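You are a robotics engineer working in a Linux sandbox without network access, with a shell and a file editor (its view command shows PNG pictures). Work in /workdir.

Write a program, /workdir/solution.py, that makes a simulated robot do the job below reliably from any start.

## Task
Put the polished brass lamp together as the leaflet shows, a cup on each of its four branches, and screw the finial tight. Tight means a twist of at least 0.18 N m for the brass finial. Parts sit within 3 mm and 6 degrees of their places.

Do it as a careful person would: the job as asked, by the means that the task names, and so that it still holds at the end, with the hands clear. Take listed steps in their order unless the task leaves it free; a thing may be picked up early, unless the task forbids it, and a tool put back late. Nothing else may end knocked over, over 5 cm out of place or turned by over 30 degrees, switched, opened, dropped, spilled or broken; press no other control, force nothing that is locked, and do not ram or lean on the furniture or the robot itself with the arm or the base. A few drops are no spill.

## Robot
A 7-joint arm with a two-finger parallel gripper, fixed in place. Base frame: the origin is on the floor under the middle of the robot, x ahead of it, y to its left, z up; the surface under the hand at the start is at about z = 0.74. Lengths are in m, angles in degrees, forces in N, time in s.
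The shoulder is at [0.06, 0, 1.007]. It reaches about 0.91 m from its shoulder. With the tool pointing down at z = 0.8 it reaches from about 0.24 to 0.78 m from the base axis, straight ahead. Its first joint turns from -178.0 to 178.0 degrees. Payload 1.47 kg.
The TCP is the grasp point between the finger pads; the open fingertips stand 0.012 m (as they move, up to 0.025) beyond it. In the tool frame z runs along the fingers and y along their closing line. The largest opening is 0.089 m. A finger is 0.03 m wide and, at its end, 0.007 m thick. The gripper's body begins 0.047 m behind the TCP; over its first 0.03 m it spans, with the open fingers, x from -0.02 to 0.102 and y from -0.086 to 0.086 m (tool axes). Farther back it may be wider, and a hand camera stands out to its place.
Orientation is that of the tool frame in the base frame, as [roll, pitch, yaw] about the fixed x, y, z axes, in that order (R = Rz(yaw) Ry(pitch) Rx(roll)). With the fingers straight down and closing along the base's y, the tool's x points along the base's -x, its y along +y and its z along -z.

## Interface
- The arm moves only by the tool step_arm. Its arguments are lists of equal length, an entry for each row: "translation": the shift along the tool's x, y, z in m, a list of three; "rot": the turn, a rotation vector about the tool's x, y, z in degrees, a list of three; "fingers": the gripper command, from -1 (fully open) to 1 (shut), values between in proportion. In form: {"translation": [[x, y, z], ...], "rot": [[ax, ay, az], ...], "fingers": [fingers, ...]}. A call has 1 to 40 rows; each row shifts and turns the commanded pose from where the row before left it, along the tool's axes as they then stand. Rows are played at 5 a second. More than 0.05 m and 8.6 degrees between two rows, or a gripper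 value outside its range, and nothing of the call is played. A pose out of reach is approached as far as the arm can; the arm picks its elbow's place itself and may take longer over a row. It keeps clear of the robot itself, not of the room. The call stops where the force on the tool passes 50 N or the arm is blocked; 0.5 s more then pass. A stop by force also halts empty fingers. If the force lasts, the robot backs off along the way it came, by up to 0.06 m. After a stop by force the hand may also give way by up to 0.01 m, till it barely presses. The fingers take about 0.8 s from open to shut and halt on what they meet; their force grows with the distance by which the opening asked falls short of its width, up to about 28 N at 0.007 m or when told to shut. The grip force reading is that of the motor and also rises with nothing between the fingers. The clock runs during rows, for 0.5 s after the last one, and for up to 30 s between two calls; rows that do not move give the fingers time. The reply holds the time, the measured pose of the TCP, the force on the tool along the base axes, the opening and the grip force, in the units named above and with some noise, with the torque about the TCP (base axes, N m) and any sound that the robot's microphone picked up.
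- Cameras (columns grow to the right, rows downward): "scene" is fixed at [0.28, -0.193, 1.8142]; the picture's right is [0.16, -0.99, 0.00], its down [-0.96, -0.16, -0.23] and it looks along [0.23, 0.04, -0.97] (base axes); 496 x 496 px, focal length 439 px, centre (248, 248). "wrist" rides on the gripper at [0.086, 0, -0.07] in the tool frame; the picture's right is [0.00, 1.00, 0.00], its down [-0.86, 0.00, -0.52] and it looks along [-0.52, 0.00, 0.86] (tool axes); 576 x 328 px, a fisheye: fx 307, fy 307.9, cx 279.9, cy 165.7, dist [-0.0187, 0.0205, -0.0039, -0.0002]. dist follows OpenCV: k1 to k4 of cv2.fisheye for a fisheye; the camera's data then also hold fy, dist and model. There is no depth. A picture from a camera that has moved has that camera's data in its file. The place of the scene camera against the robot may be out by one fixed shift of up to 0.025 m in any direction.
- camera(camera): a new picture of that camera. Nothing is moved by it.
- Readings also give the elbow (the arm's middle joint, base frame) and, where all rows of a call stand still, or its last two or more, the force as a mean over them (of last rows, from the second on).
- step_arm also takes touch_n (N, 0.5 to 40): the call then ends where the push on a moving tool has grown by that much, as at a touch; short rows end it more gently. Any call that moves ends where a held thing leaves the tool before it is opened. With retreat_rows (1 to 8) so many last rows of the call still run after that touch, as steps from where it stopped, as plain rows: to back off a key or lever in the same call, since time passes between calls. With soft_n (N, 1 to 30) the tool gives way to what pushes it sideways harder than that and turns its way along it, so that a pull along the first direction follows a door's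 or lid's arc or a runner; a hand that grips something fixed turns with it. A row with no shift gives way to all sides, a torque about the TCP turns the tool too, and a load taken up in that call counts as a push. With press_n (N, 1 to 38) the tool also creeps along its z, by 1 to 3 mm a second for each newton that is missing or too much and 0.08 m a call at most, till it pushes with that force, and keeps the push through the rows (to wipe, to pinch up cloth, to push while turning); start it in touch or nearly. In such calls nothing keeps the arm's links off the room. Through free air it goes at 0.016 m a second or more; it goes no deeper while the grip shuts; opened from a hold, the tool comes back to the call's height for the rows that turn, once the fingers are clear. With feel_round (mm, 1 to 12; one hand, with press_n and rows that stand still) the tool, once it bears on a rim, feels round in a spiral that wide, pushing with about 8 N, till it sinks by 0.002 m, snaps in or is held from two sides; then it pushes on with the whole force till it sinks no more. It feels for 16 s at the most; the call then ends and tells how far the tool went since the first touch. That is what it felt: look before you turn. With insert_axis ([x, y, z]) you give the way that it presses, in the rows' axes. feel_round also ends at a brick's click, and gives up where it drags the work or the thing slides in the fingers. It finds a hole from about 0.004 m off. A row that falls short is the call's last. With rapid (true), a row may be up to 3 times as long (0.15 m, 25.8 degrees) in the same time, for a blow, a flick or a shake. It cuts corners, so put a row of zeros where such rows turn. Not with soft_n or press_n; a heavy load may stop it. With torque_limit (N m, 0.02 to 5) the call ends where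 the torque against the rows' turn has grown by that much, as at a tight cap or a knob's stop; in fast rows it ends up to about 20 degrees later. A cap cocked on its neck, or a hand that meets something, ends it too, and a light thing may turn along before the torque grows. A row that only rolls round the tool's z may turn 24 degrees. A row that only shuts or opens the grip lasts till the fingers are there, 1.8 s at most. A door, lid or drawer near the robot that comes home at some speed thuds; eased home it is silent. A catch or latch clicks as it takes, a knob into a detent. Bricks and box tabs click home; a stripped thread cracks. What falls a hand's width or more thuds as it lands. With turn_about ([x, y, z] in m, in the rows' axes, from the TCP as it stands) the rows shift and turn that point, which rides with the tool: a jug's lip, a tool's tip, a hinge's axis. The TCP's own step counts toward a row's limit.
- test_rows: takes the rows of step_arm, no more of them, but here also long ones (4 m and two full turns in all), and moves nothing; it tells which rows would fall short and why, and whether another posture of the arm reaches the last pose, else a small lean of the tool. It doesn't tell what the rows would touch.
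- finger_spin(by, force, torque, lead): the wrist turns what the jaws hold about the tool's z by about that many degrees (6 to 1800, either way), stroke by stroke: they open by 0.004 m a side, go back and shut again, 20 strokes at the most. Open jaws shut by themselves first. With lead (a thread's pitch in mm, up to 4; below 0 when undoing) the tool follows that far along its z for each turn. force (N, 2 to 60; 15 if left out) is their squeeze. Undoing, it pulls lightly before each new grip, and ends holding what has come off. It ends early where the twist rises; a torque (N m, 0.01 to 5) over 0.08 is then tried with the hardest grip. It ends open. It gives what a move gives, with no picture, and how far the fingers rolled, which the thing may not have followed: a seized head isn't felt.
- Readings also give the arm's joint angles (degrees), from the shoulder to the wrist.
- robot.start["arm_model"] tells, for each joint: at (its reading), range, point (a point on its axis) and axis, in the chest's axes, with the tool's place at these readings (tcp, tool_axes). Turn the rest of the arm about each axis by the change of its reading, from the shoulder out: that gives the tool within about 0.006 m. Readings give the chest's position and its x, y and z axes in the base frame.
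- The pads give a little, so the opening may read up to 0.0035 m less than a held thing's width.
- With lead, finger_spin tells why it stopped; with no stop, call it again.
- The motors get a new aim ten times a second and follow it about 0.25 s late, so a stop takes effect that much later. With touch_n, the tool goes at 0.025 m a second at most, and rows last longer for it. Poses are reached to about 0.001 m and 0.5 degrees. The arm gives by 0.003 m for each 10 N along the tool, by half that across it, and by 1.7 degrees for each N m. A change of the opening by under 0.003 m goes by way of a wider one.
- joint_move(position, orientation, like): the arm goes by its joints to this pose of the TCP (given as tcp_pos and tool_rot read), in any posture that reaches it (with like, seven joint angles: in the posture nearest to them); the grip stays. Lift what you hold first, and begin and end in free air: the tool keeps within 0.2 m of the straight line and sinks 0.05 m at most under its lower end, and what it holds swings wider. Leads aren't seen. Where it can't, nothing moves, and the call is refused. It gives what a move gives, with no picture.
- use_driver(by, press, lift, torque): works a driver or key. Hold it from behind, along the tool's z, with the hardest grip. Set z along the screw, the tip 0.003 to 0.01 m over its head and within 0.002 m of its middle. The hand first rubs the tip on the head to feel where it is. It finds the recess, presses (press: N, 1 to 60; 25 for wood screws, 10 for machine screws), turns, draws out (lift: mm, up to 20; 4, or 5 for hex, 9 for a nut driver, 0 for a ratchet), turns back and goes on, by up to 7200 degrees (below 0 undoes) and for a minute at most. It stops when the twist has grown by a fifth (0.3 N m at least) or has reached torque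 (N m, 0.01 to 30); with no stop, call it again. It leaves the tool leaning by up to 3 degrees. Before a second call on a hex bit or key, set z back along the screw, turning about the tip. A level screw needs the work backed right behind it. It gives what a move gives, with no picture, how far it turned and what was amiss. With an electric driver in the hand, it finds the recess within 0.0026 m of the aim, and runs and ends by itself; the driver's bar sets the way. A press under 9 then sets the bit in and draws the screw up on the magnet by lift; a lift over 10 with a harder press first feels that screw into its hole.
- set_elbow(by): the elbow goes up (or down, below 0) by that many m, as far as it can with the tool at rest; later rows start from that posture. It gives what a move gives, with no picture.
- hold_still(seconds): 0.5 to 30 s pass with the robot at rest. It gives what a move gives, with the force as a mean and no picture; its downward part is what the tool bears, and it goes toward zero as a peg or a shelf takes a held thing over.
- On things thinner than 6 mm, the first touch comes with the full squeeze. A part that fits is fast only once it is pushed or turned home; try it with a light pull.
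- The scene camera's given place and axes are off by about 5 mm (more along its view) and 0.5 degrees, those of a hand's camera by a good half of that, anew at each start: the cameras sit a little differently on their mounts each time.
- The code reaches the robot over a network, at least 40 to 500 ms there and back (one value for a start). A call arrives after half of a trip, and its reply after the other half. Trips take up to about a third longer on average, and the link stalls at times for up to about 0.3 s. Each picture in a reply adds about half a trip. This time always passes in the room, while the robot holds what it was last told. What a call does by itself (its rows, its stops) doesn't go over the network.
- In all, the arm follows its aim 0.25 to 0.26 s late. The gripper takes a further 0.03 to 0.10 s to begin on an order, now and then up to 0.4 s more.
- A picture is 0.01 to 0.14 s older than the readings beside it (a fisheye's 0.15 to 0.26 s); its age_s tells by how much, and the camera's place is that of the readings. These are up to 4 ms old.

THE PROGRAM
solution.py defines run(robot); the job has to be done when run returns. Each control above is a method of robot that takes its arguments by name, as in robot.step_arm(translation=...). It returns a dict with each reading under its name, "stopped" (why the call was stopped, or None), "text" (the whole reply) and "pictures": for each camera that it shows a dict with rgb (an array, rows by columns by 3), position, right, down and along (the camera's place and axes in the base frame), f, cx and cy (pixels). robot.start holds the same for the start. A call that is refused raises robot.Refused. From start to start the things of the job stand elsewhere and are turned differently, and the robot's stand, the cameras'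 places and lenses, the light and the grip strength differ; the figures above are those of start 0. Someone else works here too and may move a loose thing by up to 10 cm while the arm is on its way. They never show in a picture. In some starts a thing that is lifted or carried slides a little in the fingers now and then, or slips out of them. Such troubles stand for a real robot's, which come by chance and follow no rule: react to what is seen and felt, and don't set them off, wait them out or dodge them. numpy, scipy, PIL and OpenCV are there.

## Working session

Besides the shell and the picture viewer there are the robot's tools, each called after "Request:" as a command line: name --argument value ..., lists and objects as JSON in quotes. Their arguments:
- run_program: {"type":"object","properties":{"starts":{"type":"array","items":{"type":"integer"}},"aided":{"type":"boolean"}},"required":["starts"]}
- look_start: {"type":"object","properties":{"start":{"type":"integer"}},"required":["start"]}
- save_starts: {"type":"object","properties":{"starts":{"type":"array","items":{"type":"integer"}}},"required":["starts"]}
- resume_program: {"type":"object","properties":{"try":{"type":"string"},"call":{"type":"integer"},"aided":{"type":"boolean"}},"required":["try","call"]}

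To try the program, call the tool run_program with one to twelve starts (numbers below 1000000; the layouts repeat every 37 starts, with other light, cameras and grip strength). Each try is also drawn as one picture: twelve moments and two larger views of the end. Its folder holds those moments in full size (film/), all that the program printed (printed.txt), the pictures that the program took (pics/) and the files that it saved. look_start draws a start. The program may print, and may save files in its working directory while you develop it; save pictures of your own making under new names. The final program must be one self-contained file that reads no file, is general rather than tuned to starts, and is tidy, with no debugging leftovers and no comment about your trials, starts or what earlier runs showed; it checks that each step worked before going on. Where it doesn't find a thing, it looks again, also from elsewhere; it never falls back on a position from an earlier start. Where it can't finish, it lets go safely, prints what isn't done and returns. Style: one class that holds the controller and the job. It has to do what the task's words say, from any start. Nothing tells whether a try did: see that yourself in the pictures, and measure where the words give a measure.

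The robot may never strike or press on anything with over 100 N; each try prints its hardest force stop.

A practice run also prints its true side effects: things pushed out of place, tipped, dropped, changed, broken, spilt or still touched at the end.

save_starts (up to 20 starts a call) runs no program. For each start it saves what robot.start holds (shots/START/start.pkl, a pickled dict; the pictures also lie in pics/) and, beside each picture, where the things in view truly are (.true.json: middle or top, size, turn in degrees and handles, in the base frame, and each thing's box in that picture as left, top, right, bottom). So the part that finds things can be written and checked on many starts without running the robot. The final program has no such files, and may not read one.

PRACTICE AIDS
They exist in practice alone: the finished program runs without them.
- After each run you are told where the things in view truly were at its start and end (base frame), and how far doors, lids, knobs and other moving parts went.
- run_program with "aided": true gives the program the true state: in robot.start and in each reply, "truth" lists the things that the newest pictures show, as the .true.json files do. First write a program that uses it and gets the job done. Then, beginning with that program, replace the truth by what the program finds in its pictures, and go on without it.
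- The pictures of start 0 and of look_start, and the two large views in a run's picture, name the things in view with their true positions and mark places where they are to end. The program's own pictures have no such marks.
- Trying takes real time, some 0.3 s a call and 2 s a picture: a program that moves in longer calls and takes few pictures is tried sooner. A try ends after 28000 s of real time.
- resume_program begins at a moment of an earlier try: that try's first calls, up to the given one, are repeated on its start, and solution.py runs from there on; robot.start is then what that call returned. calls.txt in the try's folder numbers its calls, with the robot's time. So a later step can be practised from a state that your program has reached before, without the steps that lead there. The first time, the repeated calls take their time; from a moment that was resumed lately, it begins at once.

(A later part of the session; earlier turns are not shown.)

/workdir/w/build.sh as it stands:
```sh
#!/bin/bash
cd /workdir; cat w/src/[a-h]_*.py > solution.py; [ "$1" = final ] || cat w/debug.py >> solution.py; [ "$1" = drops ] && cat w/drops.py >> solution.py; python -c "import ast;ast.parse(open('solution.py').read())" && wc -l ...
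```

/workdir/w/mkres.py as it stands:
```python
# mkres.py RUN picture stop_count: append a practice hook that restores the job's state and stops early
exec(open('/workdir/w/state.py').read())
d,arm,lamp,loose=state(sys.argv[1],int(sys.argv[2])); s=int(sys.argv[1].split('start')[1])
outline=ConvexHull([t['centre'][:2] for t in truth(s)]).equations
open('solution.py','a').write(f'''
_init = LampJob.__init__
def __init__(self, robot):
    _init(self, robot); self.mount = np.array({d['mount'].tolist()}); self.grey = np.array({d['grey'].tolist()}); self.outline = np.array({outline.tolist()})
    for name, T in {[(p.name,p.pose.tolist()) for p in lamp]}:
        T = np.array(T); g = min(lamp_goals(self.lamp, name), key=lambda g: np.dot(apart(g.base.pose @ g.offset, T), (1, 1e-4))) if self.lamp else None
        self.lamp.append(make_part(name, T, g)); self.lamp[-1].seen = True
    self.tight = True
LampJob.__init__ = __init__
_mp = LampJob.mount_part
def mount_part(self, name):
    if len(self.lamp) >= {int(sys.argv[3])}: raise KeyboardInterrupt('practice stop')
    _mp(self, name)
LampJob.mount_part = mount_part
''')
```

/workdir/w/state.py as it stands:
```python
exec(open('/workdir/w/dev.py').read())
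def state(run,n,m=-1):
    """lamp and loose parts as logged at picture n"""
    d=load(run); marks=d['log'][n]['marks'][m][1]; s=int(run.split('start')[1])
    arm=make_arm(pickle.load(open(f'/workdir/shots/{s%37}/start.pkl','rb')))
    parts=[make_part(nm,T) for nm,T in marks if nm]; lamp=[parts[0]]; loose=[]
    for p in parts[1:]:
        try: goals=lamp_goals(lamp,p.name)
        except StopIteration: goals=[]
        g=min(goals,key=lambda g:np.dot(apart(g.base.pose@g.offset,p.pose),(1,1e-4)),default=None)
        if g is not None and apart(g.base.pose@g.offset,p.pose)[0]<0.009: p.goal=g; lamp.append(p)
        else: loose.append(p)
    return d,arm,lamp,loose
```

```bash
cd /workdir; grep -v "^ *route\|track" runs/023_start108/printed.txt | sed 's/  */ /g' | cut -c1-200 | head -40; cp solution.py /tmp/s108.py; w/build.sh; python w/mkres.py 022_start103 138 5
```

```text
 417.1 #15 find_crown q[] 
 417.1 #15 survey large dish 406,544 0 q64; small dish 540,-100 0 q76; collar 628,673 0 q59; branch ring 570,572 0 q57; cup 304,-138 0 q46; cup 439,-60 0 q58; cup 422,-156 0 q59; cup 300,439 0 q70; br
== DRAG collar [627.9 672.6 740. ] ln0.0 hd-0 (array([ 49.815, 0.863, -0.218, -4.365, -51.816, -4.815]), array([-0.058, 0.016, 0. ]))
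 458.7 play 3 touch_n=4.0 [616.9 659.1 790.1] F [-1.3 -0.8 0.6] T [-0.04, 0.01, -0.02] w 0.0003 
 463.0 play 7 touch_n=3.0 [617.4 659.6 782.7] F [-0.1 0.3 0.3] T [-0.02, -0.05, 0.0] w 0.0003 row 7: the force on the tool changed 
 467.5 play 20 press_n=6.0 [562.7 674.5 782.6] F [ 3.7 -0.5 5.6] T [0.06, -0.12, -0.06] w 0.0003 
 532.1 #31 find_crown q[] 
 532.1 #31 survey large dish 406,544 0 q64; small dish 540,-100 0 q77; branch ring 570,572 0 q58; collar 578,687 0 q63; cup 304,-138 0 q45; cup 439,-60 0 q59; cup 422,-157 0 q60; cup 300,439 0 q70; be
== 532.1 PICK collar [578.2 687.3 740. ] ln0.0 hd-0 grip 56 pitch 42 cost 4.39 [ 52.93 0.85 -0.24 5.17 -41.68 7.07]
 571.0 #32 sight collar [578.2 686.9 740. ] ln0.0 hd-120 q[82] | true brass collar d[-0.8 -0.1 -0. ] tilt 0 
 575.0 play 5 touch_n=5.0 [572.1 679.2 769.9] F [-0.3 0. 0.5] T [-0.03, 0.0, 0.0] w 0.0687 
 575.0 #33 sight collar [578.3 686.9 740. ] ln0.0 hd-120 q[71] | true brass collar d[-0.7 -0.1 -0. ] tilt 0 
 578.5 play 1 touch_n=5.0 [575.1 680.1 767.7] F [-0.1 -1.1 0.5] T [0.0, -0.02, -0.04] w 0.0687 
 582.1 #34 find_in_hand [-7.6 -0.1 20.7] pitch 41.9 roll -0.3 w0.0539 q73>73 | true brass collar d[ 0. -0.3 -0.9] tilt 0 
 582.1 PLACE lamp [473.3 292.9 820. ] ln0.0 hd135 -42 [ 36.24 0.51 -0.16 -41.43 -6.48 -81.6 ]
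 591.5 #35 find_in_hand [-7.7 0.6 20.4] pitch 41.5 roll -0.2 w0.0539 q58>58 | true brass collar d[-1.2 0.5 -0.8] tilt 1 
 594.1 play 4 touch_n=3.0 [ 468.2 298.8 1017.1] F [-0.4 -0.9 -2.7] T [0.02, -0.01, 0.02] w 0.0539 
 594.1 #36 find_in_hand [-7.8 0.6 20.5] pitch 41.2 roll -0.0 w0.0539 q64>64 | true brass collar d[-0.7 -0. -0.5] tilt 1 
 598.4 play 4 touch_n=3.0 [ 469. 298.1 1005.9] F [-0.3 -0.1 -2.3] T [0.02, 0.01, 0.0] w 0.0539 
 598.4 #36 engage True depth 7.7 
 600.1 play 4 touch_n=14.6 [468.8 298.6 975.4] F [-0.4 1.4 -2.2] T [0.03, 0.07, 0.03] w 0.0539 
 601.6 play 3 touch_n=14.6 [468.9 298.4 954.6] F [-2.3 2.2 -0.8] T [0.02, 0.09, 0.01] w 0.0539 
 602.4 play 1 touch_n=14.6 [468.8 298.5 953.1] F [-0.7 2. -1.5] T [0.04, -0.01, 0.03] w 0.0539 
 602.4 #36 lower above 104.5 F [-0.7 2. -1.5] 
 608.5 #36 pivot w 0.0515 F [ 0.9 0. -3. ] 
 610.2 play 4 touch_n=6.6 [488.7 278.4 911.2] F [ 1.9 -2.2 -2.4] T [-0.05, -0.09, -0.02] w 0.0515 
 612.0 play 4 touch_n=6.6 [488.8 278.3 881. ] F [ 1.3 -2.6 -1.8] T [-0.08, -0.06, 0.06] w 0.0515 
 614.5 play 4 touch_n=6.6 [488.7 277.2 851.3] F [ 1.6 0.3 -3.4] T [-0.02, -0.1, -0.03] w 0.0515 
 615.3 play 1 touch_n=6.6 [488.6 277.2 846.3] F [ 1.4 0.5 -2. ] T [-0.03, -0.04, -0.03] w 0.0515 
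 616.4 play 3 touch_n=6.6 [489.3 277.2 842.5] F [0.7 1.3 1.4] T [-0.01, 0.03, -0.04] w 0.0515 
 617.5 play 3 touch_n=6.6 [489.2 277.1 842.4] F [0.1 0.5 1.2] T [-0.08, 0.0, -0.04] w 0.0515 row 3: the force on the tool changed 
 618.8 play 3 touch_n=6.6 [489.5 277.4 842.4] F [-0.2 1.1 0.5] T [-0.03, 0.01, -0.01] w 0.0515 row 3: the force on the tool changed 
 618.8 #36 lower above 4.3 F [-0.2 1.1 0.5] 
 620.9 #37 seated collar True q[43] off [0. 0. 0.] 0.0 | true brass collar d[-1.6 -0. -0. ] tilt 0 
time 620.9 cpu 76 
 .
1796 solution.py
```

Request:
resume_program --try "022_start103" --call 367 --aided true

```text
start 103: the program ran to its end; ended at 1610 s after 373 calls; force stops 0; side effects: none; picture: runs/024_start103/film.png
truly, at the start (base frame, m): lamp foot middle [0.591, -0.011, 0.862], turned 17.0 degrees; vase stem middle [0.34, 0.115, 0.763], turned -44.0 degrees; brass collar middle [0.595, 0.34, 0.748], turned 44.0 degrees; large oil dish middle [0.491, 0.189, 0.753], turned -86.0 degrees; beaded stem middle [0.396, 0.397, 0.759], turned -172.0 degrees; branch ring middle [0.381, 0.322, 0.75], turned 46.0 degrees; slim stem middle [0.66, 0.121, 0.755], turned 93.0 degrees; small oil dish middle [0.364, -0.078, 0.75], turned 176.0 degrees; lamp branch middle [0.294, -0.216, 0.763], turned -88.0 degrees; oil cup middle [0.528, -0.505, 0.754], turned -135.0 degrees; lamp branch middle [0.594, -0.29, 0.776], turned 101.0 degrees; oil cup middle [0.405, -0.462, 0.754], turned 151.0 degrees; lamp branch middle [0.311, -0.466, 0.763], turned -142.0 degrees; oil cup middle [0.378, -0.318, 0.754], turned -71.0 degrees; lamp branch middle [0.464, -0.157, 0.763], turned 177.0 degrees; oil cup middle [0.571, -0.403, 0.754], turned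 5.0 degrees
truly, at the end (base frame, m): lamp foot middle [0.591, -0.011, 0.862], turned 17.0 degrees; vase stem middle [0.592, -0.011, 0.797], turned -157.0 degrees; brass collar middle [0.666, 0.089, 0.748], turned -124.0 degrees; large oil dish middle [0.491, 0.189, 0.753], turned -86.0 degrees; beaded stem middle [0.592, -0.011, 0.839], turned 67.0 degrees; branch ring middle [0.381, 0.322, 0.75], turned 46.0 degrees; slim stem middle [0.44, -0.079, 0.755], turned 37.0 degrees; small oil dish middle [0.362, 0.042, 0.75], turned 158.0 degrees; lamp branch middle [0.294, -0.216, 0.763], turned -88.0 degrees; oil cup middle [0.528, -0.505, 0.754], turned -135.0 degrees; lamp branch middle [0.594, -0.29, 0.776], turned 101.0 degrees; oil cup middle [0.405, -0.462, 0.754], turned 151.0 degrees; lamp branch middle [0.311, -0.466, 0.763], turned -142.0 degrees; oil cup middle [0.378, -0.318, 0.754], turned -71.0 degrees; lamp branch middle [0.464, -0.157, 0.763], turned 177.0 degrees; oil cup middle [0.571, -0.403, 0.754], turned 5.0 degrees
                                                                                                                                                                                                                                                                                                                                                                                                                                                                                                                                                                                                                                                                                                                                                                                                                                                                                                                                                                                                                                                                                                                                                                                                                                                                                                                                                                                          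                                                                                                                                                                                                                                                                                                                                                                                                                                                                                                                                                                                                                                                                                                                                                                                                                                                                                                                                                                                                                                                                                                                                                                                                        .
```

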